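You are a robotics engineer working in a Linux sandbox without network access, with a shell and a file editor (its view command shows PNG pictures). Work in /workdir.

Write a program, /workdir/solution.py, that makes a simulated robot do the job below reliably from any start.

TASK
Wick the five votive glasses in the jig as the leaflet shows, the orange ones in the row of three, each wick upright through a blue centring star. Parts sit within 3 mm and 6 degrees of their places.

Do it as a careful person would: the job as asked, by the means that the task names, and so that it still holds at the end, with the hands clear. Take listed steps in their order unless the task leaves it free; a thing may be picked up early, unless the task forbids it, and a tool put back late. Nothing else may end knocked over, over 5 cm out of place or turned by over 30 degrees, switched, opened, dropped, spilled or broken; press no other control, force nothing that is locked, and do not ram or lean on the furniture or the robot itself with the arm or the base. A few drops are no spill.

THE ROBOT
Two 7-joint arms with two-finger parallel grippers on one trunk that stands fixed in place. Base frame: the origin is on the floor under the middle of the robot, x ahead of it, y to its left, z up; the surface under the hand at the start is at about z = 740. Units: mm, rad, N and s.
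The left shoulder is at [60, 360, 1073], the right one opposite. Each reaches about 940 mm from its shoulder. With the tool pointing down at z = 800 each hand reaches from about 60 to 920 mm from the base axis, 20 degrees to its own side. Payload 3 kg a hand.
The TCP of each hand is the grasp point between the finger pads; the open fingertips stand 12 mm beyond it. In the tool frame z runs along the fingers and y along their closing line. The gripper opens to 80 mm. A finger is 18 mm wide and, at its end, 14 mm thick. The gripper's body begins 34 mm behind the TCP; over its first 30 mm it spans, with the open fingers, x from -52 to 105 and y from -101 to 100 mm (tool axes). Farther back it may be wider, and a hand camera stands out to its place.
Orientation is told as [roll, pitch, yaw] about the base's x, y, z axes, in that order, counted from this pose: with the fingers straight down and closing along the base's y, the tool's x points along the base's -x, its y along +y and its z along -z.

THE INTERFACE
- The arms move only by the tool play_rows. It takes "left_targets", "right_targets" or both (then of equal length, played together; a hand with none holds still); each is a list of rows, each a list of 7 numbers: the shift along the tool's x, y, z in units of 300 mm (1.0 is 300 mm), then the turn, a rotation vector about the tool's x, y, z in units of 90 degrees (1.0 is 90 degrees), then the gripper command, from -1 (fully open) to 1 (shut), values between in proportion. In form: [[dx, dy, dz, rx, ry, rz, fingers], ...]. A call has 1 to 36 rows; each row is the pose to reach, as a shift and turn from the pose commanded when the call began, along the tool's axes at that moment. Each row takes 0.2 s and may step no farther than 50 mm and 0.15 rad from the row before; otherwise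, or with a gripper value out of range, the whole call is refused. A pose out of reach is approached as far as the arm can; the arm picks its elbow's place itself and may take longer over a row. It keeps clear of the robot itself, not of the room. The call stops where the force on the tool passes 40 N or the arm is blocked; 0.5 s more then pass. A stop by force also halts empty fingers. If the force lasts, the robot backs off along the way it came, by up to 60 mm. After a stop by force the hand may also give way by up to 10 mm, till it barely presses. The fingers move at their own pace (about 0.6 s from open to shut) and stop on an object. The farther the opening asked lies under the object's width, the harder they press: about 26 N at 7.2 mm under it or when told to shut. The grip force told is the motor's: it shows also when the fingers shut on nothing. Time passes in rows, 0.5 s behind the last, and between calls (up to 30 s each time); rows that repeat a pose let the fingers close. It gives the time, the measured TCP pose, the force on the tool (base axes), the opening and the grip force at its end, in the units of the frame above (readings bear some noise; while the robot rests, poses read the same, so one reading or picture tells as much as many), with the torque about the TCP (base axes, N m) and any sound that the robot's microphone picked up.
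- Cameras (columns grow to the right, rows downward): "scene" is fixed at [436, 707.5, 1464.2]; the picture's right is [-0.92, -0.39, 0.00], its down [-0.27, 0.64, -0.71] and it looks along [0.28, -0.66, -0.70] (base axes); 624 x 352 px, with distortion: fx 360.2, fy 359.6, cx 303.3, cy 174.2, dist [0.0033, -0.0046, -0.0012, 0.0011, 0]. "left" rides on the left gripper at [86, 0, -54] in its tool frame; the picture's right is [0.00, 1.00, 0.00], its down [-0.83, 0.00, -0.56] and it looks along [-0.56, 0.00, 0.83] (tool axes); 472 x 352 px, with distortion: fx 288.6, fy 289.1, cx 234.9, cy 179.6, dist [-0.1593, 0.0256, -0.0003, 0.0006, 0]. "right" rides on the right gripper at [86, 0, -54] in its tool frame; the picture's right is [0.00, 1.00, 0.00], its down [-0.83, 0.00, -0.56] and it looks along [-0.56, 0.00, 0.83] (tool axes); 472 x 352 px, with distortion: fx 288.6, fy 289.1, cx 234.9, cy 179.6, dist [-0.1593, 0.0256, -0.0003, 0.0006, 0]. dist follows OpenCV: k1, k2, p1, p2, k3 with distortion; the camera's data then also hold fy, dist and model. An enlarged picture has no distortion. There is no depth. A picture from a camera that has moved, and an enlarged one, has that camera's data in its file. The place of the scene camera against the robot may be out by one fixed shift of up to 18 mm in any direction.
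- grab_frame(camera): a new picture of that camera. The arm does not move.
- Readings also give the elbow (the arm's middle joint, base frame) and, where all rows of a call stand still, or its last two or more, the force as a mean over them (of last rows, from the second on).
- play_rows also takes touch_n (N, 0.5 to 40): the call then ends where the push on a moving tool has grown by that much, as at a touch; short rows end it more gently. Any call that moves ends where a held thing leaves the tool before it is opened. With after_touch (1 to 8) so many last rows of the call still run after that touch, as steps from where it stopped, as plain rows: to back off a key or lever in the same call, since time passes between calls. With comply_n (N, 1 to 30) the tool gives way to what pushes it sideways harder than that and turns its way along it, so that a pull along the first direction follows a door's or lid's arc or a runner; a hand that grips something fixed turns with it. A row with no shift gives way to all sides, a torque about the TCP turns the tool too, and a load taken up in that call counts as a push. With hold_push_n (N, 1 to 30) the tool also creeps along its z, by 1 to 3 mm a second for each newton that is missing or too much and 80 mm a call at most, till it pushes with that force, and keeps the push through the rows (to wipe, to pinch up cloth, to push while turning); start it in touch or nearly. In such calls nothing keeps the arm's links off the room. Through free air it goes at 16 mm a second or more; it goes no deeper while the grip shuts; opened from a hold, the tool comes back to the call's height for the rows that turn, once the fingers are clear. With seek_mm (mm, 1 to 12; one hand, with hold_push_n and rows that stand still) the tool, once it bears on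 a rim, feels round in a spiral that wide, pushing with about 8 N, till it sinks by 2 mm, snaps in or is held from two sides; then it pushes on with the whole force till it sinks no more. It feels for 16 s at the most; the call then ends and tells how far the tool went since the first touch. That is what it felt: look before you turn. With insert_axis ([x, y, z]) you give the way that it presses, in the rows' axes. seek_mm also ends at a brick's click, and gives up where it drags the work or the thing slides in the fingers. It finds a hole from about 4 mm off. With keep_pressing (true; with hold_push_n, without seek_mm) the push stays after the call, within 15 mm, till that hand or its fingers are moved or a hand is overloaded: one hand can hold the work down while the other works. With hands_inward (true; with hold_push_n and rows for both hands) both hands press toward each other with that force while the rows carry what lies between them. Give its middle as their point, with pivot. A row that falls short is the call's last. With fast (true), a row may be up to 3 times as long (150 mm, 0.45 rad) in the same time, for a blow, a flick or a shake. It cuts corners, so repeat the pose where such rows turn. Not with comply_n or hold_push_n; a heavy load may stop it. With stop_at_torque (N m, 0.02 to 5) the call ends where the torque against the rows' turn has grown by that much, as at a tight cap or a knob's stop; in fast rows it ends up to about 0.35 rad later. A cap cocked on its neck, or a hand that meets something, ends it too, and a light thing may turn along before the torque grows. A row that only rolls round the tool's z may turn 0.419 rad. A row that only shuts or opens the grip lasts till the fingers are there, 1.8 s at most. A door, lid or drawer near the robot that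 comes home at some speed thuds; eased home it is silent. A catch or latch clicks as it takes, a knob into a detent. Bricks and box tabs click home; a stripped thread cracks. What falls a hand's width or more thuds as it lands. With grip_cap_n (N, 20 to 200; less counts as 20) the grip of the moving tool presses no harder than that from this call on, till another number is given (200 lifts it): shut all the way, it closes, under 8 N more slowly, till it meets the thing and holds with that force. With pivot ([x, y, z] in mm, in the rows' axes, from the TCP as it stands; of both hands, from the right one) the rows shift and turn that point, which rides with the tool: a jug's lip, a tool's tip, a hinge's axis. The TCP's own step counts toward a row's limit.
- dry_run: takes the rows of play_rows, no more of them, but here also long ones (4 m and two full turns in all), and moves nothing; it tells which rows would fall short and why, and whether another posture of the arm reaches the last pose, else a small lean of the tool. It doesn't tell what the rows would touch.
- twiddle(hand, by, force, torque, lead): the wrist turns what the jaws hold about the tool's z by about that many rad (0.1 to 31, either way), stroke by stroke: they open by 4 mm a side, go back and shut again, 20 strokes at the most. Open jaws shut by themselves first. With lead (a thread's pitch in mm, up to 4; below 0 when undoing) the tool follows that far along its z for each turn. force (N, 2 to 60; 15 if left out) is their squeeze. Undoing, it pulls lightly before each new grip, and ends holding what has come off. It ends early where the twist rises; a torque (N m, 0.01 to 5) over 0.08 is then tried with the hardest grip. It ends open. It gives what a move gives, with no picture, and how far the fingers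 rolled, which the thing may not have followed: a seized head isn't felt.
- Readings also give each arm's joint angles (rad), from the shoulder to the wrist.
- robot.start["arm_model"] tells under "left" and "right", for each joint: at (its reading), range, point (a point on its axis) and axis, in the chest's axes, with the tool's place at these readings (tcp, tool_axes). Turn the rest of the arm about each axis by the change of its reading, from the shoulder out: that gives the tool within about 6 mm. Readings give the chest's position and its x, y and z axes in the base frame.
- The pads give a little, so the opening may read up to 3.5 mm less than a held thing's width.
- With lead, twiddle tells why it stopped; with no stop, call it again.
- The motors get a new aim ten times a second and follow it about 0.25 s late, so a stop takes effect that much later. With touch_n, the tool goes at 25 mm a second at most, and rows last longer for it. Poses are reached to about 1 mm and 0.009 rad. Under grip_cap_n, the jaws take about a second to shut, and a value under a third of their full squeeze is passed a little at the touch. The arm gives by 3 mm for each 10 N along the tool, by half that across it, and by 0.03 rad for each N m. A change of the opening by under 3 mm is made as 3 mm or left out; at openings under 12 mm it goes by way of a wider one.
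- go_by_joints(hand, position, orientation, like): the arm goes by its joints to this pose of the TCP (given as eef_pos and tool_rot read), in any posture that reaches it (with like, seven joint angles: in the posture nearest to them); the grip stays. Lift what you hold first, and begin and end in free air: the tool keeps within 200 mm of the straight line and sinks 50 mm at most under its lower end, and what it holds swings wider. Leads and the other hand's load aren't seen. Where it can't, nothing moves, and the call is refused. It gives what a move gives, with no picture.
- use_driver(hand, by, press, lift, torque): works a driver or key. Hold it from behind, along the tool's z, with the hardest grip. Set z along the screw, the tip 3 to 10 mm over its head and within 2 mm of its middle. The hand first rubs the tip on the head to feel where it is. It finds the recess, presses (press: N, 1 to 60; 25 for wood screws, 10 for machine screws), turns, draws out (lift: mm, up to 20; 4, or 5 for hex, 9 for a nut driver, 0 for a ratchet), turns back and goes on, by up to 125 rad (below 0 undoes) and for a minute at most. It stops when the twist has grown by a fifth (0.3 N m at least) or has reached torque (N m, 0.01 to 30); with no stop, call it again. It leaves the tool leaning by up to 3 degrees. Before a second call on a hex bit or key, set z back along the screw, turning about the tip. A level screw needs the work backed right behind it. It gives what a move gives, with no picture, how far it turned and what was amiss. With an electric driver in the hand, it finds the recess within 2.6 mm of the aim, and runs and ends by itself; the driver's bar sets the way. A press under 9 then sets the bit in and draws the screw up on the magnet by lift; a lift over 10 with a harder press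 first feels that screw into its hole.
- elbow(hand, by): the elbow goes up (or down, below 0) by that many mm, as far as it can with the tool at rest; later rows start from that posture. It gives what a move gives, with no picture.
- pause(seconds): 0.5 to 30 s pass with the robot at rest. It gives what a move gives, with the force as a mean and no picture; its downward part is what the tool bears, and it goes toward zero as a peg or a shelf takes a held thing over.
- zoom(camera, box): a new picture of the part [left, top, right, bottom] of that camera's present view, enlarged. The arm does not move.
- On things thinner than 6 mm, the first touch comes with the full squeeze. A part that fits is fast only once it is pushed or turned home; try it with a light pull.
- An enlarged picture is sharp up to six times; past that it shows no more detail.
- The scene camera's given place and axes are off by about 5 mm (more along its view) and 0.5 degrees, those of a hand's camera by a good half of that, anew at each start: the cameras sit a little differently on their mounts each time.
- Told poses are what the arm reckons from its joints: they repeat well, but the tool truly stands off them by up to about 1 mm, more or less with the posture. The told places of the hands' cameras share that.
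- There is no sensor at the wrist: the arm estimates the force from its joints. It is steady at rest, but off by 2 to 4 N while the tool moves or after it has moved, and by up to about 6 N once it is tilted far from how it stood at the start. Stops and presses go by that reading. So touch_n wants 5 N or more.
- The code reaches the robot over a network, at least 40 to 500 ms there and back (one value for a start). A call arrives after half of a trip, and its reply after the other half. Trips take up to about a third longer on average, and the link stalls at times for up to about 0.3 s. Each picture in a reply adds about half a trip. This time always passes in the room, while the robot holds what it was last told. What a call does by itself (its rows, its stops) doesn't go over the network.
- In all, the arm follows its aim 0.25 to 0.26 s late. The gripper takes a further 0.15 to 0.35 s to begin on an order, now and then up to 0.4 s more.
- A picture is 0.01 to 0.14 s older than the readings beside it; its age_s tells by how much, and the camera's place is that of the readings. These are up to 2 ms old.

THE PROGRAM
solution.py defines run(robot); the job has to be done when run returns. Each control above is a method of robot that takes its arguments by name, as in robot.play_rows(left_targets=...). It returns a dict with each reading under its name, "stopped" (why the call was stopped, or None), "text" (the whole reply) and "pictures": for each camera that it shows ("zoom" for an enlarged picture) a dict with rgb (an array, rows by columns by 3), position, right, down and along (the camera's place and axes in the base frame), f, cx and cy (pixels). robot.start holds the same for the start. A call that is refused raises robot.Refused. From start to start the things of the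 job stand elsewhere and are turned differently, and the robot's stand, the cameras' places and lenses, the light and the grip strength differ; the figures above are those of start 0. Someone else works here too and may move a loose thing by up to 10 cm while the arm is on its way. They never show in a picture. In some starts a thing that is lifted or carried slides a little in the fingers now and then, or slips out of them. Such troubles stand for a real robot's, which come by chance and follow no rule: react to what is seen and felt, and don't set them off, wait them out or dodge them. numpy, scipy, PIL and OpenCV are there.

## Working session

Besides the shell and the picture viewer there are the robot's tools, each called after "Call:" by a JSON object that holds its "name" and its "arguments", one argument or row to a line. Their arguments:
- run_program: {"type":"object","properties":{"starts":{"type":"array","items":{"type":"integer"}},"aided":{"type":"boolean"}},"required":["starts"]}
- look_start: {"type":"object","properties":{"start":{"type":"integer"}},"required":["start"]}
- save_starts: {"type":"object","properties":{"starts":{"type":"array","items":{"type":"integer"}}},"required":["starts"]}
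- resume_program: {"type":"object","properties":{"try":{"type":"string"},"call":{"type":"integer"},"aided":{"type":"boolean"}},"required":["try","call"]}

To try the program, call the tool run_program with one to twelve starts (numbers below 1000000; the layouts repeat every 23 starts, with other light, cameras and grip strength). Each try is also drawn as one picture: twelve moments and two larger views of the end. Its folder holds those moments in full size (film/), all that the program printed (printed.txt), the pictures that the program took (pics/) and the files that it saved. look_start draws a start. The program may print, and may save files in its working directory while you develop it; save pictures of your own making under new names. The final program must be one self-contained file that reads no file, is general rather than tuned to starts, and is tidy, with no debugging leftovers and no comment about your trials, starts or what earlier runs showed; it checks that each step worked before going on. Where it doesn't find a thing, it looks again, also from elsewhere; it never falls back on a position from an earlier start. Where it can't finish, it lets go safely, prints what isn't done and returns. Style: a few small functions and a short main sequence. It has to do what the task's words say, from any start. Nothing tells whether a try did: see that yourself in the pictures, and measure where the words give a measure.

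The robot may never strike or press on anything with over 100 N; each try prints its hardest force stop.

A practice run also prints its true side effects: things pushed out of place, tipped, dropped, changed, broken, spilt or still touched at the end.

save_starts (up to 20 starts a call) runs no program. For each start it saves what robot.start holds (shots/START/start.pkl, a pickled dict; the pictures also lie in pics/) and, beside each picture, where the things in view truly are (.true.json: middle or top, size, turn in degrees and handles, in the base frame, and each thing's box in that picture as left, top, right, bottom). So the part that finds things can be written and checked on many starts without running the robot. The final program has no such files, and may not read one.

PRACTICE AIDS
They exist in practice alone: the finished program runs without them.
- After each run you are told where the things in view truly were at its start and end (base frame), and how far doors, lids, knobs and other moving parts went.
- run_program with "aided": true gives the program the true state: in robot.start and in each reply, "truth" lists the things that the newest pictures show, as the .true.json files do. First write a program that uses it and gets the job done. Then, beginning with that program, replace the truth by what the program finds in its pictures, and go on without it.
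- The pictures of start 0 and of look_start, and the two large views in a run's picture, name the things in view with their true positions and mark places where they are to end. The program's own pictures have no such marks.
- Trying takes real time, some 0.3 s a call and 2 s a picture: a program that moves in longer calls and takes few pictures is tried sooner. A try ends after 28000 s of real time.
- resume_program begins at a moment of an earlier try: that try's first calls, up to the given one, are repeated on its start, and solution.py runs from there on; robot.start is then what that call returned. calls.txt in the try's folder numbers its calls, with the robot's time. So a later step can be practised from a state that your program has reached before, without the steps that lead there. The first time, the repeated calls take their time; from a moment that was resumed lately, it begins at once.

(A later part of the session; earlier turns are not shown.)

```bash
cd /workdir; cut -c1-210 runs/008_start1/log.txt
```

```text
[1 2s]    . play r 6 [429.7, -400.6, 1080.3] [0. 0. 0.] w 80.0 F [1.7, 1.4, 3.3] q [-0.  -0.6 -0.1  2.6 -0.   1.1 -0.1]  
[2 4s]    . play l 6 [620.4, 49.7, 1120.1] [-0. 20.  0.] w 80.0 F [-1.3, 0.3, 0.8] q [0.4 0.5 0.1 1.2 0.1 1.8 0.5]  
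[4 6s]    . play l 8 [559.6, 250.5, 1120.5] [-0. 20.  0.] w 80.0 F [-0.5, -1.5, 1.6] q [0.2 0.1 0.  1.8 0.1 1.6 0.2]  
[6 8s]    . play l 6 [689.9, 249.7, 1099.9] [ 1. 20.  0.] w 80.0 F [0.3, -0.2, 0.3] q [0.1 0.5 0.  1.2 0.  1.8 0.2]  
[8 10s]    . play l 8 [690.9, 479.5, 1098.3] [-0. 20. -0.] w 80.0 F [1.5, -2.0, 0.4] q [-0.1  0.6 -0.1  1.2 -0.   1.8 -0.2]  
[10 12s]    . play l 6 [560.0, 500.6, 1119.4] [-0. 20. -0.] w 80.0 F [0.3, -1.3, 0.5] q [-0.1  0.1 -0.1  1.8 -0.1  1.6 -0.2]  
[12 14s]    . play l 7 [430.8, 399.2, 1079.3] [ 0. -1.  0.] w 80.0 F [1.2, 1.4, 1.3] q [-0.1 -0.6 -0.   2.6 -0.   1.1 -0.1]  
[13 17s]    . play r 8 [560.0, -249.8, 1099.5] [-0. 20. -0.] w 80.0 F [1.6, 0.4, 1.6] q [0.1 0.1 0.1 1.8 0.1 1.6 0.2]  
[15 19s]    . play r 6 [690.6, -249.5, 1080.7] [-0. 20. -0.] w 80.0 F [2.7, 0.1, 2.2] q [0.1 0.5 0.1 1.2 0.  1.7 0.2]  
[17 21s]    . play r 6 [719.5, -299.4, 990.0] [ 0. -6.  0.] w 80.0 F [0.8, 0.9, 0.1] q [ 0.1  0.4  0.   1.8 -0.   0.9  0.1]  
[19 23s]    . play r 7 [720.7, -129.8, 989.9] [ 0. -6. -0.] w 80.0 F [-0.4, -1.4, 3.3] q [ 0.3  0.5  0.1  1.6 -0.1  0.9  0.4]  
[21 25s]    . play r 7 [619.5, -30.3, 1099.5] [ 0. 20.  0.] w 80.0 F [0.6, -0.6, 2.2] q [0.4 0.6 0.2 1.2 0.1 1.7 0.5]  
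[23 28s]    . play r 7 [578.0, 107.6, 997.4] [-0.  6. 15.] w 80.0 F [2.3, 0.2, 0.8] q [ 0.6  0.6  0.2  1.4 -0.1  1.3  0.5]  
[25 30s]    . play r 9 [546.1, 188.4, 977.6] [  0.  -5. -30.] w 80.0 F [1.9, 0.2, 2.6] q [ 0.8  0.7  0.1  1.4 -0.2  1.1  1.5]  
[27 35s]    . play r 20 [653.7, 8.3, 977.9] [ 0. -6. 90.] w 80.0 F [0.0, 2.4, 0.3] q [ 0.2  0.6  0.4  1.6 -0.2  1.  -0.9]  
[29 39s]    . play r 18 [680.8, 135.5, 1008.5] [   0.   17. -165.] w 80.0 F [0.1, -0.8, 0.2] q [ 0.3  0.8  0.6  1.2 -0.7  1.  -2.4]  
[30 39s]   fit#0 jig v [5, 6, 7, 8, 9, 10, 11, 12, 13] [654.6 119.6 740. ] ax[  0.   0. 100.] yaw173.3 d [ 2.6 -8.4  0. ] q0.49
[30 39s]   fit#1 jig v [5, 6, 7, 8, 9, 10, 11, 12, 13] [654.6 119.4 740. ] ax[  0.   0. 100.] yaw173.2 d [-0.  -0.3  0. ] q0.34
[30 39s]   fit#2 jig v [5, 6, 7, 8, 9, 10, 11, 12, 13] [653.9 118.6 740. ] ax[  0.   0. 100.] yaw-6.8 d [-0.7 -1.   0. ] q0.45
[30 39s]   fit#3 jig v [5, 6, 7, 8, 9, 10, 11, 12, 13] [656.4 120.7 740. ] ax[  0.   0. 100.] yaw-7.0 d [2.6 2.1 0. ] q0.96
[31 45s]    . play r 22 [500.2, -250.7, 1060.0] [-3. -4. 55.] w 80.0 F [0.6, 1.4, 2.0] q [-0.2 -0.3  0.4  2.5  0.2  0.9 -0.9]  
[32 47s]    . play r 9 [430.7, -400.1, 1081.3] [-1.  0.  0.] w 80.0 F [1.4, 1.3, 2.1] q [-0.5 -0.6  0.3  2.6  0.2  1.1 -0.3]  
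[33 50s]    . play l 10 [584.9, 167.0, 996.6] [  0.   6. -30.] w 80.0 F [-0.1, -0.6, 1.0] q [ 0.2  0.2  0.2  2.  -0.1  1.  -0.1]  
[35 53s]    . play l 13 [598.0, 73.8, 997.5] [-0.  6. 45.] w 80.0 F [0.1, -0.2, 1.9] q [0.3 0.3 0.1 1.9 0.1 1.  1.2]  
[37 58s]    . play l 20 [610.2, 282.4, 948.6] [ -0. -17. -75.] w 80.0 F [-0.3, -1.3, 1.0] q [-0.1  0.2  0.2  2.2  0.4  0.7 -1.5]  
[39 61s]    . play l 10 [690.5, 194.0, 996.6] [   0.    6. -120.] w 80.0 F [-0.6, 0.7, 0.9] q [ 0.1  0.4  0.2  1.8 -0.2  1.  -1.7]  
[40 61s]   fit#4 jig v [0, 1, 2, 3, 4, 14, 15, 16, 17] [657.1 126.3 740. ] ax[  0.   0. 100.] yaw173.3 d [ 5.1 -1.7  0. ] q0.42
[40 61s]   fit#5 jig v [0, 1, 2, 3, 4, 14, 15, 16, 17] [657.1 126.5 740. ] ax[  0.   0. 100.] yaw173.2 d [-0.   0.2  0. ] q0.32
[40 61s]   fit#6 jig v [0, 1, 2, 3, 4, 14, 15, 16, 17] [656.7 125.4 740. ] ax[  0.   0. 100.] yaw-6.8 d [-0.5 -1.   0. ] q0.31
[40 61s]   fit#7 jig v [0, 1, 2, 3, 4, 14, 15, 16, 17] [655.8 121.9 740. ] ax[  0.   0. 100.] yaw173.1 d [-1.3 -4.6  0. ] q0.65
[40 61s]   fit#8 board v [0, 1, 2, 3, 4, 5, 6, 7, 8, 9] [707.  404.5 740. ] ax[  0.   0. 100.] yaw0.0 d [1.  3.5 0. ] q0.55
[40 61s]   fit#9 board v [0, 1, 2, 3, 4, 5, 6, 7, 8, 9] [ 707.7 -176.2  740. ] ax[  0.   0. 100.] yaw-0.1 d [ 1.7 -1.2  0. ] q0.79
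[40 61s]   recognise#10 orange glass v [0, 2, 3, 4] [738.  450.3 755.8] ax[  1.2  -0.2 100. ] yaw74.3 d [ -2.    2.3 -15.2] q0.65
[40 61s]   recognise#11 orange glass v [1, 2, 3, 9] [807.6 321.8 753.2] ax[  2.    0.7 100. ] yaw-50.3 d [  3.6   1.8 -17.8] q0.57
[40 61s]   recognise#12 orange glass v [0, 1, 2, 3, 4, 9] [654.2 299.1 754.1] ax[ -0.6  -0.6 100. ] yaw-0.8 d [ -1.8  -0.9 -16.9] q0.54
[40 61s]   recognise#13 green glass v [1, 2, 3, 4] [656.2 529.3 754.2] ax[ 0.2 48.  87.8] yaw73.2 d [  0.2 -18.7  -2.8] q0.63
[40 61s]   recognise#14 green glass v [0, 1, 2, 3, 4] [635.9 426.9 755.9] ax[ -0.5   0.7 100. ] yaw-174.3 d [ -0.1  -1.1 -15.1] q0.56
[40 61s]   recognise#15 wick v [0, 5, 6, 7, 8] [ 808.3 -268.3  749.7] ax[ -2.1   1.2 100. ] yaw-0.2 d [ 0.3 -0.3 -3.3] q0.80
[40 61s]   recognise#16 wick v [1, 2, 5, 6, 7, 8, 9] [ 808.2 -176.2  749.7] ax[ -0.7   0.3 100. ] yaw-0.3 d [ 0.2 -0.2 -3.3] q0.69
[40 61s]   recognise#17 wick v [0, 2, 6, 7, 8, 9] [808.2 -84.1 750. ] ax[  0.9  -0.2 100. ] yaw0.4 d [ 0.2 -0.1 -3. ] q0.61
[40 61s]   recognise#18 wick v [0, 1, 2, 5, 6, 9] [526.6 -55.2 750.6] ax[-6.7 -2.4 99.7] yaw51.9 d [ 2.6  0.8 11.6] q0.36
[40 61s]   recognise#19 wick v [0, 2, 5, 6, 7, 8, 9] [ 808.3 -130.3  749.8] ax[ -1.6   0.7 100. ] yaw21.6 d [-3.7 -2.3 -3.2] q0.66
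[40 61s]   recognise#20 wick v [5, 6, 7] [ 681.9 -430.1  766.3] ax[  3.8 -78.7  61.6] yaw-131.2 d [-2.1 21.9 27.3] q0.30
[40 61s]   recognise#21 wick v [1, 5, 6, 7, 8] [ 808.4 -222.2  749.6] ax[ -1.    0.4 100. ] yaw-1.2 d [ 4.4  1.8 -3.4] q0.77
[40 61s]   recognise#22 wick v [0, 5, 6, 9] [ 628.5 -215.8  771.2] ax[  2.2 -10.4  99.4] yaw4.1 d [ 0.5  4.2 18.2] q0.47
[40 61s]   recognise#23 wick v [0, 5, 6, 9] [ 616.3 -193.7  762.9] ax[ 5.4 -1.7 99.8] yaw145.7 d [ 0.3 -1.7  9.9] q0.25
[40 61s]   recognise#24 wick v [5, 6, 7, 9] [ 683.6 -428.8  746.5] ax[ -7.2 -21.2  97.5] yaw2.2 d [ 7.6 -0.8  7.5] q0.32
[40 61s]   recognise#25 wick v [0, 1, 5, 6, 7, 8, 9] [ 711.8 -214.1  760.5] ax[12.8  1.7 99.2] yaw22.1 d [-4.2 -2.1  7.5] q0.24
[40 61s]   recognise#26 wick v [0, 1, 2, 5, 6, 9] [570.7 -99.4 734.1] ax[-15.1   8.2  98.5] yaw-156.6 d [10.7 -3.4 -4.9] q0.21
[40 61s]   recognise#27 star v [0, 1, 2, 5, 6, 9] [526.4 -54.2 738. ] ax[-0.5 -4.  99.9] yaw-1.1 d [ 2.4  1.8 -5. ] q0.61
[40 61s]   recognise#28 star v [0, 1, 5, 6, 9] [ 628.4 -215.8  752.1] ax[ 3.6 -3.9 99.9] yaw29.1 d [ 0.4  0.2 -4.9] q0.50
[40 61s]   recognise#29 star v [0, 2, 6, 7, 8, 9] [740.2 -46.4 749.3] ax[-2.8 33.4 94.2] yaw6.4 d [ 0.2 -6.4 -0.7] q0.58
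[40 61s]   recognise#30 star v [0, 1, 2, 5, 6, 7, 8, 9] [658.1 -90.  753.3] ax[  0.1   1.9 100. ] yaw87.4 d [-1.9 -2.  -3.7] q0.53
[40 61s]   recognise#31 star v [0, 1, 5, 6, 7, 8, 9] [ 706.3 -215.7  753.6] ax[  0.4  -0.9 100. ] yaw48.1 d [-1.7  0.3  3.6] q0.50
[40 61s] ADVANCE slot 0 count 1
[41 71s]    . play l 7 [749.1, 127.3, 899.7] [ -0.  -6. -90.] w 80.0 F [-0.4, -0.1, 1.5] q [ 0.1  0.7  0.2  1.5 -0.1  0.9 -1.2]  
[43 75s]    . play l 13 [695.8, 91.8, 899.7] [ -0.  -6. -15.] w 80.0 F [0.7, -0.4, 1.2] q [ 0.5  0.6 -0.1  1.7  0.   0.7  0.1]  
[44 75s]   fit#32 jig v [18, 19] [655.5 121.5 740. ] ax[  0.   0. 100.] yaw173.1 d [-0.3 -0.5  0. ] q0.52
[44 75s]   recognise#33 orange glass v [18, 19] [741.3  71.4 763.1] ax[-0.3 -4.6 99.9] yaw177.5 d [-3.2 -3.   5.9] q0.07
[45 77s]    . play l 8 [629.5, 303.3, 917.1] [-0.  5. -0.] w 80.0 F [0.4, -1.6, 1.2] q [ 0.2  0.3 -0.2  2.1  0.1  0.9  0. ]  
[47 81s]    . play l 16 [657.7, 324.6, 916.1] [ -0.   6. -90.] w 80.0 F [-0.3, -0.8, 0.8] q [ 0.1  0.4 -0.   2.  -0.1  0.8 -1.4]  
[49 85s]    . play l 14 [704.8, 308.7, 909.0] [  -0.   -6. -165.] w 80.0 F [0.2, -0.6, 1.5] q [-0.1  0.5  0.2  1.7 -0.1  1.  -2.7]  
[50 85s]   recognise#34 orange glass v [20, 21, 22] [654.2 298.9 753.9] ax[ -1.3  -0.5 100. ] yaw49.4 d [ 0.  -0.1 -0.1] q0.80
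[50 85s] PICK left orange glass [654.2 298.9 753.9] ax[ -1.3  -0.5 100. ] yaw49.4 tool [653.7 298.7 795.9] ax[   1.3    0.5 -100. ] yaw124.4 theta 0
[51 90s]    . play l 18 [652.9, 297.8, 840.6] [  1.  -0. -56.] w 72.0 F [0.8, 0.2, 1.6] q [ 0.2  0.5 -0.1  2.1  0.1  0.6 -0.9]  
[52 90s]   fit#35 orange glass v [23] [654.2 298.9 753.9] ax[ -1.3  -0.5 100. ] yaw49.4 d [0. 0. 0.] q0.00
[52 90s] !! TROUBLE in pick the orange glass has been moved
[52 90s] !! TROUBLE in advance the orange glass has been moved
[52 90s] RECOVER 
[53 91s]    . play l 3 [653.2, 297.9, 841.8] [  1.  -0. -56.] w 72.0 F [0.1, -0.4, 0.5] q [ 0.2  0.5 -0.1  2.1  0.1  0.6 -0.9]  
[54 94s]    . play l 12 [620.0, 49.8, 1120.5] [-0. 20. -0.] w 80.0 F [-0.3, -0.5, 1.4] q [ 0.5  0.5 -0.1  1.2  0.2  1.8  0.4]  
[56 96s]    . play l 8 [559.3, 250.6, 1119.8] [-0. 20.  0.] w 80.0 F [0.8, -0.8, 1.8] q [ 0.4  0.1 -0.2  1.8  0.1  1.6  0.2]  
[58 98s]    . play l 6 [690.2, 250.1, 1099.9] [ 0. 20.  0.] w 80.0 F [0.9, -0.6, 1.8] q [ 0.3  0.6 -0.2  1.2  0.2  1.8  0.1]  
[60 101s]    . play l 8 [689.5, 480.0, 1100.3] [ 0. 20.  0.] w 80.0 F [0.9, -2.5, 1.7] q [ 0.1  0.6 -0.3  1.2  0.1  1.8 -0.3]  
[62 103s]    . play l 6 [560.5, 499.6, 1119.4] [ 0. 20.  0.] w 80.0 F [0.9, -1.3, 1.2] q [ 0.1  0.1 -0.4  1.8 -0.1  1.6 -0.3]  
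[64 105s]    . play l 7 [430.6, 398.8, 1081.7] [-0.  0.  0.] w 80.0 F [1.1, 0.5, 0.7] q [ 0.2 -0.6 -0.3  2.6 -0.2  1.1  0. ]  
[65 107s]    . play r 7 [560.2, -250.5, 1099.8] [ 0. 20. -0.] w 80.0 F [0.4, 0.5, 2.1] q [-0.4  0.1  0.6  1.8  0.   1.6  0.2]  
[67 109s]    . play r 6 [690.4, -249.1, 1079.9] [-0. 20.  0.] w 80.0 F [0.5, 0.8, 2.8] q [-0.2  0.6  0.5  1.2 -0.2  1.7  0.3]  
[69 111s]    . play r 6 [719.6, -300.9, 990.1] [ 0. -6. -0.] w 80.0 F [1.1, 2.9, 1.6] q [-0.4  0.4  0.6  1.8 -0.3  0.9  0.3]  
[71 113s]    . play r 7 [719.6, -130.0, 989.4] [-0. -6. -0.] w 80.0 F [1.5, 0.6, 2.9] q [-0.1  0.5  0.5  1.6 -0.4  1.   0.6]  
[73 115s]    . play r 7 [620.4, -30.3, 1101.6] [ 0. 20.  0.] w 80.0 F [2.7, -0.8, 3.5] q [ 0.1  0.6  0.7  1.2 -0.2  1.7  0.7]  
[74 115s]   fit#36 jig v [29, 30, 31, 32, 33] [656.4 120.7 740. ] ax[  0.   0. 100.] yaw-7.0 d [0. 0. 0.] q0.00
[75 118s]    . play r 7 [577.7, 101.5, 994.8] [ 0.  6. 15.] w 80.0 F [2.7, -1.5, 3.6] q [ 0.2  0.7  0.7  1.4 -0.4  1.3  0.7]  
[77 120s]    . play r 9 [549.3, 182.4, 974.9] [ -0.  -6. -30.] w 80.0 F [0.8, -1.6, 1.4] q [ 0.5  0.7  0.5  1.4 -0.4  1.2  1.6]  
[79 125s]    . play r 20 [656.4, 0.4, 974.3] [ 0. -6. 90.] w 80.0 F [0.9, -0.2, 3.5] q [-0.2  0.7  0.9  1.6 -0.5  1.1 -0.7]  
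[81 130s]    . play r 18 [685.4, 130.7, 1006.3] [   0.   17. -165.] w 80.0 F [1.1, -2.1, 0.2] q [ 0.1  1.   1.   1.2 -1.   1.1 -2.3]  
[82 130s]   fit#37 jig v [29, 30, 31, 32, 33, 34, 35, 36, 37] [656.4 121.  740. ] ax[  0.   0. 100.] yaw173.1 d [ 1.4 -1.   0. ] q0.70
[82 130s]   fit#38 jig v [29, 30, 31, 32, 33, 34, 35, 36, 37] [656.4 121.  740. ] ax[  0.   0. 100.] yaw173.1 d [-0. -0.  0.] q0.66
[82 130s]   fit#39 jig v [29, 30, 31, 32, 33, 34, 35, 36, 37] [656.4 121.  740. ] ax[  0.   0. 100.] yaw-7.0 d [-0. -0.  0.] q0.96
[82 130s]   fit#40 jig v [29, 30, 31, 32, 33, 34, 35, 36, 37] [656.4 121.  740. ] ax[  0.   0. 100.] yaw-6.9 d [-0. -0.  0.] q0.90
[82 130s]   fit#41 jig v [24, 25, 26, 27, 28] [655.8 121.9 740. ] ax[  0.   0. 100.] yaw173.1 d [0. 0. 0.] q0.00
[83 135s]    . play r 22 [536.3, -177.4, 1048.0] [-7. -3. 82.] w 80.0 F [1.7, -0.5, 1.1] q [-1.7  0.3  2.1  2.3 -0.4  0.9 -0.8]  STOP stopped in row 20 (right hand): the arm was blocked (forearm on something ou
[83 135s] !! TROUBLE in recover the right hand stopped short: stopped in row 20 (right hand): the arm was blocked (forearm on something outside); the commanded pose is now the measured one
[83 135s] CRASH Traceback (most recent call last):
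  File "solution.py", line 984, in build
    if advance(bench, slot, count):
       ~~~~~~~^^^^^^^^^^^^^^^^^^^^
  File "solution.py", line 1048, in g
    try: return f(*a, **k)
                ~^^^^^^^^^
  File "solution.py", line 974, in advance
    shift(bench, stack[layer] or min(spare, key=lambda part: part.pose.tilt + 0.1 * part.pose.p[0]), hand, places[layer])
    ~~~~~^^^^^^^^^^^^^^^^^^^^^^^^^^^^^^^^^^^^^^^^^^^^^^^^^^^^^^^^^^^^^^^^^^^^^^^^^^^^^^^^^^^^^^^^^^^^^^^^^^^^^^^^^^^^^^^^
  File "solution.py", line 922, in shift
    pick(bench, hand, part, grasp)
    ~~~~^^^^^^^^^^^^^^^^^^^^^^^^^^
  File "solution.py", line 1048, in g
    try: return f(*a, **k)
                ~^^^^^^^^^
  File "solution.py", line 885, in pick
    raise Trouble(f"the {kind.name} has been moved")
<run_path>.Trouble: the orange glass has been moved

During handling of the above exception, another exception occurred:

Traceback (most recent call last):
  File "solution.py", line 1066, in run
    try: _run(_Spy(robot))
         ~~~~^^^^^^^^^^^^^
  File "solution.py", line 997, in run
    build(bench, slot, count)
    ~~~~~^^^^^^^^^^^^^^^^^^^^
  File "solution.py", line 988, in build
    recover(bench)
    ~~~~~~~^^^^^^^
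  File "solution.py", line 1048, in g
    try: return f(*a, **k)
                ~^^^^^^^^^
  File "solution.py", line 938, in recover
    bench.survey()
    ~~~~~~~~~~~~^^
  File "solution.py", line 737, in survey
    self.calibrate(hand, jig, [view for view in views if view.hand is hand])
    ~~~~~~~~~~~~~~^^^^^^^^^^^^^^^^^^^^^^^^^^^^^^^^^^^^^^^^^^^^^^^^^^^^^^^^^^
  File "solution.py", line 745, in calibrate
    views = views + self.look(hand, jig.p + 30 * UP, 175, 4, 330)
                    ~~~~~~~~~^^^^^^^^^^^^^^^^^^^^^^^^^^^^^^^^^^^^
  File "solution.py", line 725, in look
    return [hand.picture(point, radius) for _ in self.visit(hand, poses)]
                                                 ~~~~~~~~~~^^^^^^^^^^^^^
  File "solution.py", line 714, in visit
    self.park(self.other(hand))
    ~~~~~~~~~^^^^^^^^^^^^^^^^^^
  File "solution.py", line 710, in park
    self.travel(hand, rest)
    ~~~~~~~~~~~^^^^^^^^^^^^
  File "solution.py", line 705, in travel
    hand.move(goal)
    ~~~~~~~~~^^^^^^
  File "solution.py", line 526, in move
    raise Trouble(f"the {self.side} hand stopped short: {stopped or 'out of reach'}")
<run_path>.Trouble: the right hand stopped short: stopped in row 20 (right hand): the arm was blocked (forearm on something outside); the commanded pose is now the measured one

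[83 135s] END cpu 12
```

View /workdir/runs/008_start1/film.png

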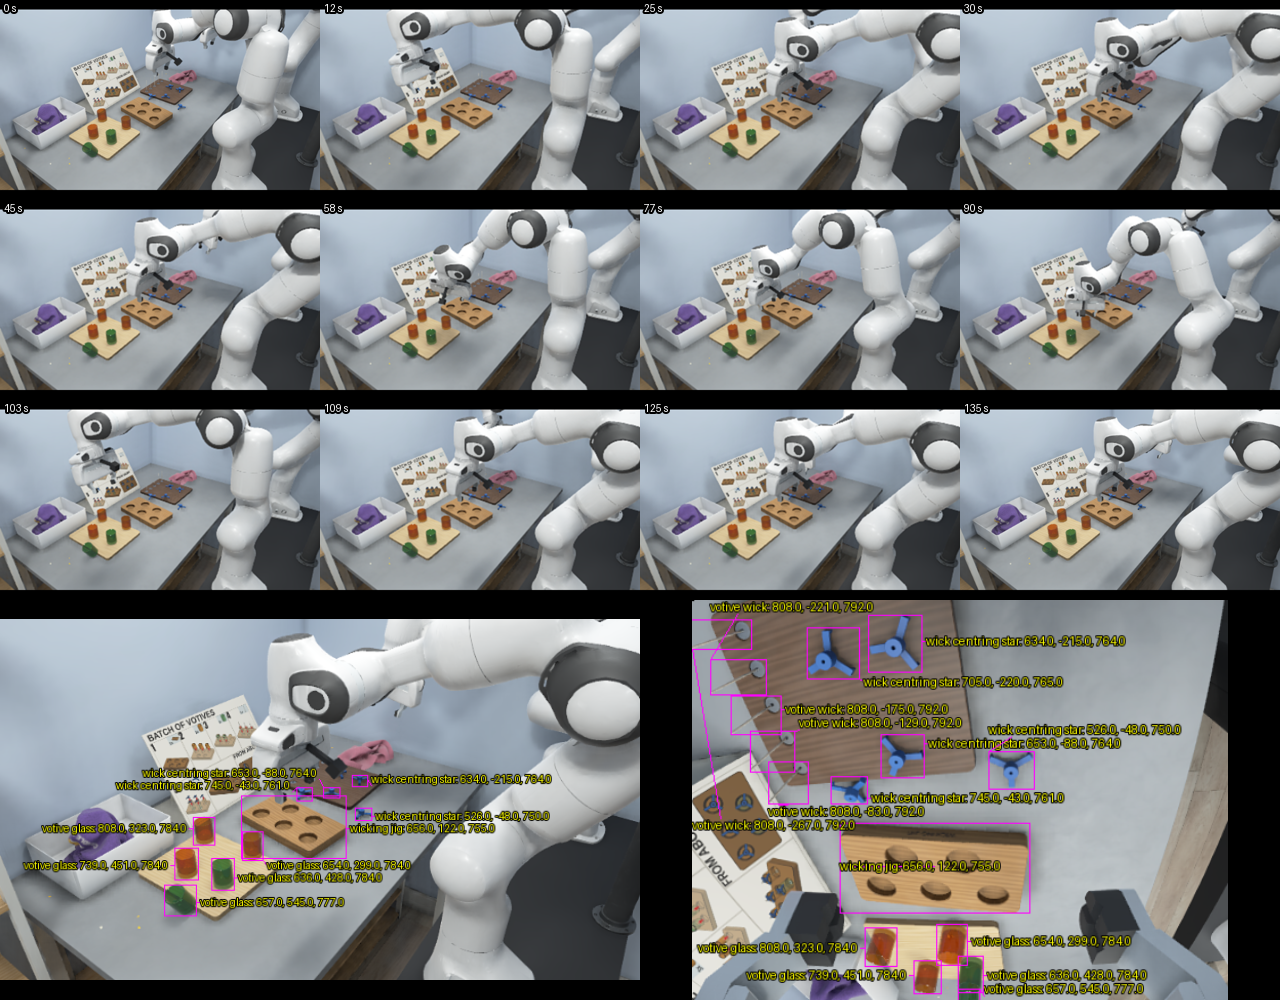

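```bash
cd /workdir && ls && wc -l src/*.py && cat src/a_geometry.py src/b_parts.py src/c_vision.py
```

```text
__pycache__
data
dev
pics
runs
shots
solution.py
src
start0
  118 src/a_geometry.py
   57 src/b_parts.py
  180 src/c_vision.py
   88 src/d_finding.py
  106 src/e_hand.py
  113 src/f_planning.py
  153 src/g_bench.py
  184 src/h_job.py
  999 total
import itertools
from dataclasses import dataclass, replace
from functools import cached_property

import cv2
import numpy as np
from scipy import ndimage, optimize
from scipy.spatial.transform import Rotation

UP = np.array([0.0, 0.0, 1.0])
POINTING_DOWN = np.diag([-1.0, 1.0, -1.0])
TABLE, BOARD = 740.0, 754.0


class Trouble(Exception):
    """A step did not go as planned."""


# ---------------------------------------------------------------- geometry

def norm(v):
    return np.linalg.norm(v, axis=-1)


def unit(v):
    v = np.asarray(v, float)
    return v / np.maximum(norm(v), 1e-9)[..., None]


def dot(a, b):
    return np.sum(a * b, axis=-1)


def turn(vector):
    """Rotation matrices from rotation vectors."""
    vector = np.array(vector, float)
    return Rotation.from_rotvec(vector.reshape(-1, 3)).as_matrix().reshape(vector.shape + (3,))


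def yawed(angle):
    return turn(np.multiply.outer(angle, UP))


def swing(a, b):
    """The shortest rotation vector that takes direction a to direction b."""
    axis = np.cross(a, b) + [1e-8, 0, 0]
    return unit(axis) * np.arctan2(norm(axis), dot(a, b))[..., None]


def wrap(angle, period=2 * np.pi):
    return (angle + period / 2) % period - period / 2


def grid(*axes):
    """All combinations of the values, as one flat array per axis."""
    return [a.ravel() for a in np.meshgrid(*axes, indexing="ij")]


def circle(radius, z, count=32):
    angle = np.arange(count) * 2 * np.pi / count
    return np.c_[radius * np.cos(angle), radius * np.sin(angle), np.full(count, float(z))]


def block(xs, ys, zs):
    return np.stack(grid(xs, ys, zs), axis=1).astype(float)


@dataclass
class Pose:
    """A position p and axes R; both may have leading dimensions to hold many poses."""
    p: np.ndarray
    R: np.ndarray

    def __matmul__(self, other):
        return Pose(self.p + (self.R @ other.p[..., None])[..., 0], self.R @ other.R)

    def __getitem__(self, index):
        return Pose(self.p[index], self.R[index])

    def inverse(self):
        back = np.swapaxes(self.R, -1, -2)
        return Pose(-(back @ self.p[..., None])[..., 0], back)

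    def carry(self, points):
        return self.p[..., None, :] + points @ np.swapaxes(self.R, -1, -2)

    def shifted(self, shift):
        return Pose(self.p + shift, self.R)

    def nudged(self, step):
        """Shifted by step[:3] and turned by step[3:], along and about its own axes."""
        return self @ Pose(np.asarray(step[:3], float), turn(step[3:]))

    @property
    def axis(self):
        return self.R[..., 2]

    @property
    def tilt(self):
        return np.degrees(np.arccos(np.clip(self.axis[..., 2], -1, 1)))


def hand_axes(yaw, pitch=0.0):
    """Tool axes pointing down; a positive pitch points the fingers away from the camera's side."""
    return yawed(yaw) @ turn(np.multiply.outer(pitch, [0.0, -1.0, 0.0])) @ POINTING_DOWN


def blend(start, goal, shares, long_way=False):
    """Tool poses along a straight line; lean and yaw change separately."""
    leans = [swing(-UP, pose.axis) for pose in (start, goal)]
    levelled = [turn(-lean) @ pose.R @ POINTING_DOWN for lean, pose in zip(leans, (start, goal))]
    first, last = (np.arctan2(R[1, 0], R[0, 0]) for R in levelled)
    change = wrap(last - first)
    change -= long_way * np.copysign(2 * np.pi, change)
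    share = np.asarray(shares)[:, None]
    lean = turn(leans[0] + share * (leans[1] - leans[0]))
    return Pose(start.p + share * (goal.p - start.p), lean @ hand_axes(first + share[:, 0] * change))



# ---------------------------------------------------------------- the things

def slab(length, width, bottom, top, corner=13.5):
    outline = circle(corner, bottom)
    outline[:, :2] += np.sign(outline[:, :2] + 1e-9) * [length / 2 - corner, width / 2 - corner]
    return np.r_[outline, outline + (top - bottom) * UP]


def cylinder(radius, bottom, top):
    return np.r_[circle(radius, bottom), circle(radius, top)]


def star_pieces():
    arm = block([-4, 4], [0, 28.8], [7, 10])
    foot = np.r_[block([-4, 4], [25.8, 28.8], [7]), block([-4, 4], [27.6, 28.8], [0])]
    return [cylinder(9, 7, 21)] + [piece @ R.T for R in yawed(THIRDS) for piece in (arm, foot)]


@dataclass(eq=False)
class Kind:
    """A sort of thing. Its frame has the origin in the middle of its foot, with z up."""
    name: str
    colour: str             # the picture layer in which it stands out
    pieces: list            # its convex pieces
    height: float
    radius: float = 0.0
    tone: tuple = (0, 0)    # the range of that layer that counts as its colour
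    width: float = 0.0      # across the place where it is gripped
    opening: float = 0.0    # of the fingers when they go round it
    grips: tuple = ()       # heights at which it may be gripped
    seat: float = 0.0       # height of its foot when it is in the jig


THIRDS = np.radians([0, 120, 240])
JIG = Kind("jig", "warm", [slab(280, 160, 4.5, 29.7)], 30, tone=(0.48, 0.8))
TRAY = Kind("board", "warm", [slab(280, 240, 3, 14)], 14, tone=(0.17, 9))
ORANGE = Kind("orange glass", "orange", [np.r_[circle(23.3, 0), cylinder(24.8, 1.6, 59.8)]], 60, 25, (0.52, 9), 50, 72, (42, 30, 18), 757.2)
GREEN = replace(ORANGE, name="green glass", colour="green", tone=(0.12, 9))
WICK = Kind("wick", "warm", [cylinder(10, 0, 2), cylinder(1.1, 2, 82)], 82, 10, (-0.15, 0.15), 2.2, 24, (74,), 768)
STAR = Kind("star", "blue", star_pieces(), 21, 29, (0.3, 9), 18, 36, (24.5,), 810.2)
GLASSES = (ORANGE, GREEN)

POCKETS = np.array([[-94, 36, 0], [0, 36, 0], [94, 36, 0], [-47, -40, 0], [47, -40, 0]], float)
POCKET_COLOURS = (ORANGE, ORANGE, ORANGE, GREEN, GREEN)


@dataclass(eq=False)
class Part:
    kind: Kind
    pose: Pose
    tries: int = 0

    @property
    def middle(self):
        return self.pose.p + self.pose.axis * self.kind.height / 2


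# ---------------------------------------------------------------- seeing

FINGER = np.r_[block([-10, 10], [-1, 15], [13, -8]), block([-14, 14], [5, 45], [-30])]
QUARTER_TURN = np.array([[0.0, -1.0], [1.0, 0.0]])
ANYHOW = np.eye(6)
ON_THE_LEVEL = ANYHOW[[0, 1, 5]]


class View:
    """An undistorted picture, with the pose of the hand that took it. The fingers are blanked out."""

    def __init__(self, hand, picture):
        self.hand, self.tool = hand, hand.pose
        self.f, self.centre = picture["f"], np.array([picture["cx"], picture["cy"]])
        self.raw = np.log(cv2.GaussianBlur(picture["rgb"].astype(np.float32), (0, 0), 0.7) + 3)
        for side in (-1, 1):
            finger = self.project(self.tool.carry((FINGER + [0, hand.width / 2, 0]) * [1, side, 1]))
            cv2.fillConvexPoly(self.raw, cv2.convexHull(finger.astype(np.int32)), [np.nan] * 3)

    @cached_property
    def layers(self):
        red, green, blue = np.moveaxis(self.raw - self.hand.grey, -1, 0)
        r, b = red - green, blue - green
        return {"light": green, "all": np.dstack([green, 2 * r, 2 * b]), "warm": r - b,
                "orange": np.clip(np.minimum(1.5 * r, -3 * b), 0, 0.66),
                "green": np.clip(np.minimum(-1.5 * r - 0.6 * b, -2 * b), -0.3, 0.25),
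                "blue": np.minimum(b - r, -3 * r)}

    @property
    def camera(self):
        return self.tool @ self.hand.mount

    def project(self, points):
        local = self.camera.inverse().carry(points)
        return local[..., :2] / np.maximum(local[..., 2:], 1) * self.f + self.centre

    def scale(self, points):
        """Pixels to a millimetre at these points."""
        return self.f / np.maximum(dot(points - self.camera.p, self.camera.axis), 20)


def sample(image, pixels):
    """The image's values at the pixels; NaN outside it."""
    flat = pixels.reshape(-1, 2).astype(np.float32)
    rows = np.resize(flat, (len(flat) // 1000 + 1, 1000, 2))
    values = cv2.remap(image, rows, None, cv2.INTER_LINEAR, borderValue=[np.nan] * 3)
    return values.reshape(-1, *image.shape[2:])[:len(flat)].reshape(pixels.shape[:-1] + image.shape[2:])


def agreed(values, share=0.5):
    """A quantile over the views (first axis) that leaves out those that do not see the place."""
    seen = np.isfinite(values).sum(axis=0)
    rank = np.floor(share * np.maximum(seen - 1, 0)).astype(int)
    return np.take_along_axis(np.sort(values, axis=0), rank[None], axis=0)[0], seen


def falling(image):
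    """A gauge for edges across which the image's value falls."""
    return lambda pixels, normals: sample(image, pixels - normals) - sample(image, pixels + normals)


def contrast(image):
    """A gauge for edges of any colours."""
    return lambda pixels, normals: norm(falling(image)(pixels, normals)) / 2


def ridge(image, half_width):
    """A gauge for thin lines that differ from what lies on both sides."""
    def gauge(pixels, normals):
        middle = sample(image, pixels)
        left, right = (middle - sample(image, pixels + side * normals * half_width) for side in (-1, 1))
        return np.minimum(norm(left), norm(right)) * np.maximum(dot(unit(left), unit(right)), 0)
    return gauge


def silhouette(view, pose, pieces):
    """Model points along the outline of some convex pieces, with their outward normals in the picture."""
    cover, points, normals = np.zeros(view.raw.shape[:2], np.float32), [], []
    for piece in pieces:
        pixels = view.project(pose.carry(piece))
        hull = cv2.convexHull(pixels.astype(np.float32), returnPoints=False)[:, 0]
        cv2.fillConvexPoly(cover, np.round(pixels[hull] * 16).astype(np.int32), 1, shift=4)
        hull = np.append(hull, hull[0])
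        sides = np.diff(pixels[hull], axis=0)
        along = np.r_[0, np.cumsum(norm(sides))]
        place = np.interp(np.arange(0, along[-1], max(4, along[-1] / 300)), along, np.arange(len(hull)))
        side, share = place.astype(int), place[:, None] % 1
        points.append(piece[hull[side]] * (1 - share) + piece[hull[side + 1]] * share)
        normals.append(unit(sides[side]) @ QUARTER_TURN)
    points, normals = np.concatenate(points), np.concatenate(normals)
    outside = sample(cover, view.project(pose.carry(points)) + 2.5 * normals) < 0.1
    return points[outside], normals[outside]


def across(view, pose, points, tangents):
    """Normals in the picture of a model curve."""
    return unit(view.project(pose.carry(points + tangents)) - view.project(pose.carry(points))) @ QUARTER_TURN


def ring(view, pose, radius, z, centre=(0, 0, 0)):
    points = circle(radius, z, 48)
    return points + centre, across(view, pose, points + centre, np.cross(UP, points) * 0.01)


def features(view, kind, pose):
    """What shows of a thing: groups of model points, their normals, and a gauge for such an edge."""
    if kind is WICK:
        stem = np.outer(np.arange(8, 81), UP)
        yield stem, across(view, pose, stem, UP), ridge(view.layers["all"], 1.3 * view.scale(pose.p) + 1.5)
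        yield *ring(view, pose, 10, 2), contrast(view.layers["all"])
        return
    yield *silhouette(view, pose, kind.pieces), falling(view.layers[kind.colour])
    if kind is JIG:
        eye = pose.inverse().carry(view.camera.p[None])[0]
        for pocket, (z, way) in itertools.product(POCKETS, ((28.3, 1), (17.2, -1))):
            points, normals = ring(view, pose, 25.25, z, pocket)
            wall_shows = dot(points - eye, unit((points - pocket) * [1, 1, 0])) / eye[2] * view.scale(pose.p) > 0.35
            yield points[wall_shows], way * normals[wall_shows], falling(view.layers["light"])


def trace(view, kind, pose, reach):
    """Search across the model's edges. Gives the points that have a match, their normals, the matching pixels,
    and the number of points that the picture covers."""
    span = max(reach * view.scale(pose.p), 2)
    steps = np.linspace(-span, span, 33)
    found, covered = [], 0
    for points, normals, gauge in features(view, kind, pose):
        pixels = view.project(pose.carry(points))[:, None] + steps[:, None] * normals[:, None]
        response = gauge(pixels, normals[:, None])
        covered += np.isfinite(response[:, 16]).sum()
        best = np.argmax(np.nan_to_num(response) * np.exp(-0.4 * (steps / span) ** 2), axis=1)
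        rows = np.arange(len(points))
        match = np.isfinite(response[:, 16]) & (response[rows, best] > 0.04)
        found.append(np.c_[points, normals, pixels[rows, best]][match])
    found = np.concatenate(found)
    return found[:, :3], found[:, 3:5], found[:, 5:], covered


def fit(views, kind, pose, reaches=(6, 3, 1.5, 1), freedom=ANYHOW, calibrate=False):
    """Fit a thing's edges to the views, and give its pose and the share of its edges that were confirmed.
    The rows of freedom are the shifts and turns that it may make. With calibrate, the camera's mount is fitted too."""
    hand, middle = views[0].hand, UP * kind.height / 2
    lever = np.repeat([1, 1 / max(kind.height, kind.radius, 100 * calibrate)], 3)
    for reach in reaches:
        traces = [trace(view, kind, pose, reach) for view in views]
        scales = [view.scale(pose.p) for view in views]
        mount = hand.mount

        def moved(x):
            step = x[:len(freedom)] @ freedom * lever
            R = turn(step[3:]) @ pose.R
            if calibrate:
                hand.mount = mount.nudged(x[-6:] * lever)
            return Pose(pose.p + (pose.R - R) @ middle + step[:3], R)

        def misses(x):
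            trial = moved(x)
            return np.concatenate([dot(view.project(trial.carry(points)) - pixels, normals) / scale
                                   for view, scale, (points, normals, pixels, _) in zip(views, scales, traces)] + [0.1 * x])

        result = optimize.least_squares(misses, np.zeros(len(freedom) + 6 * calibrate), loss="cauchy",
                                        f_scale=reach / 3, ftol=1e-3, max_nfev=12)
        pose = moved(result.x)
    confirmed = np.sum(np.abs(result.fun[:-len(result.x)]) < 0.6 * reaches[-1])
    return pose, confirmed / max(sum(t[3] for t in traces), 60)


def mouth_evidence(views, pose):
    """How clearly a glass's inner rim and inner floor show, inside its outline, where this pose would put them."""
    total = 0.0
    for view, (radius, z) in itertools.product(views, ((22.5, 60), (21.3, 11))):
        points, normals = ring(view, pose, radius, z)
        pixels, scale = view.project(pose.carry(points)), view.scale(pose.p)
        outline = cv2.convexHull(view.project(pose.carry(ORANGE.pieces[0])).astype(np.float32))
        inside = np.array([cv2.pointPolygonTest(outline, tuple(pixel), True) > 2 * scale for pixel in pixels])
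        steps = np.nan_to_num(falling(view.layers["all"])(pixels, normals * scale)) * inside[:, None]
        total += np.minimum(norm(ndimage.median_filter(steps, size=(9, 1), mode="wrap")), 0.15).mean()
    return total
```

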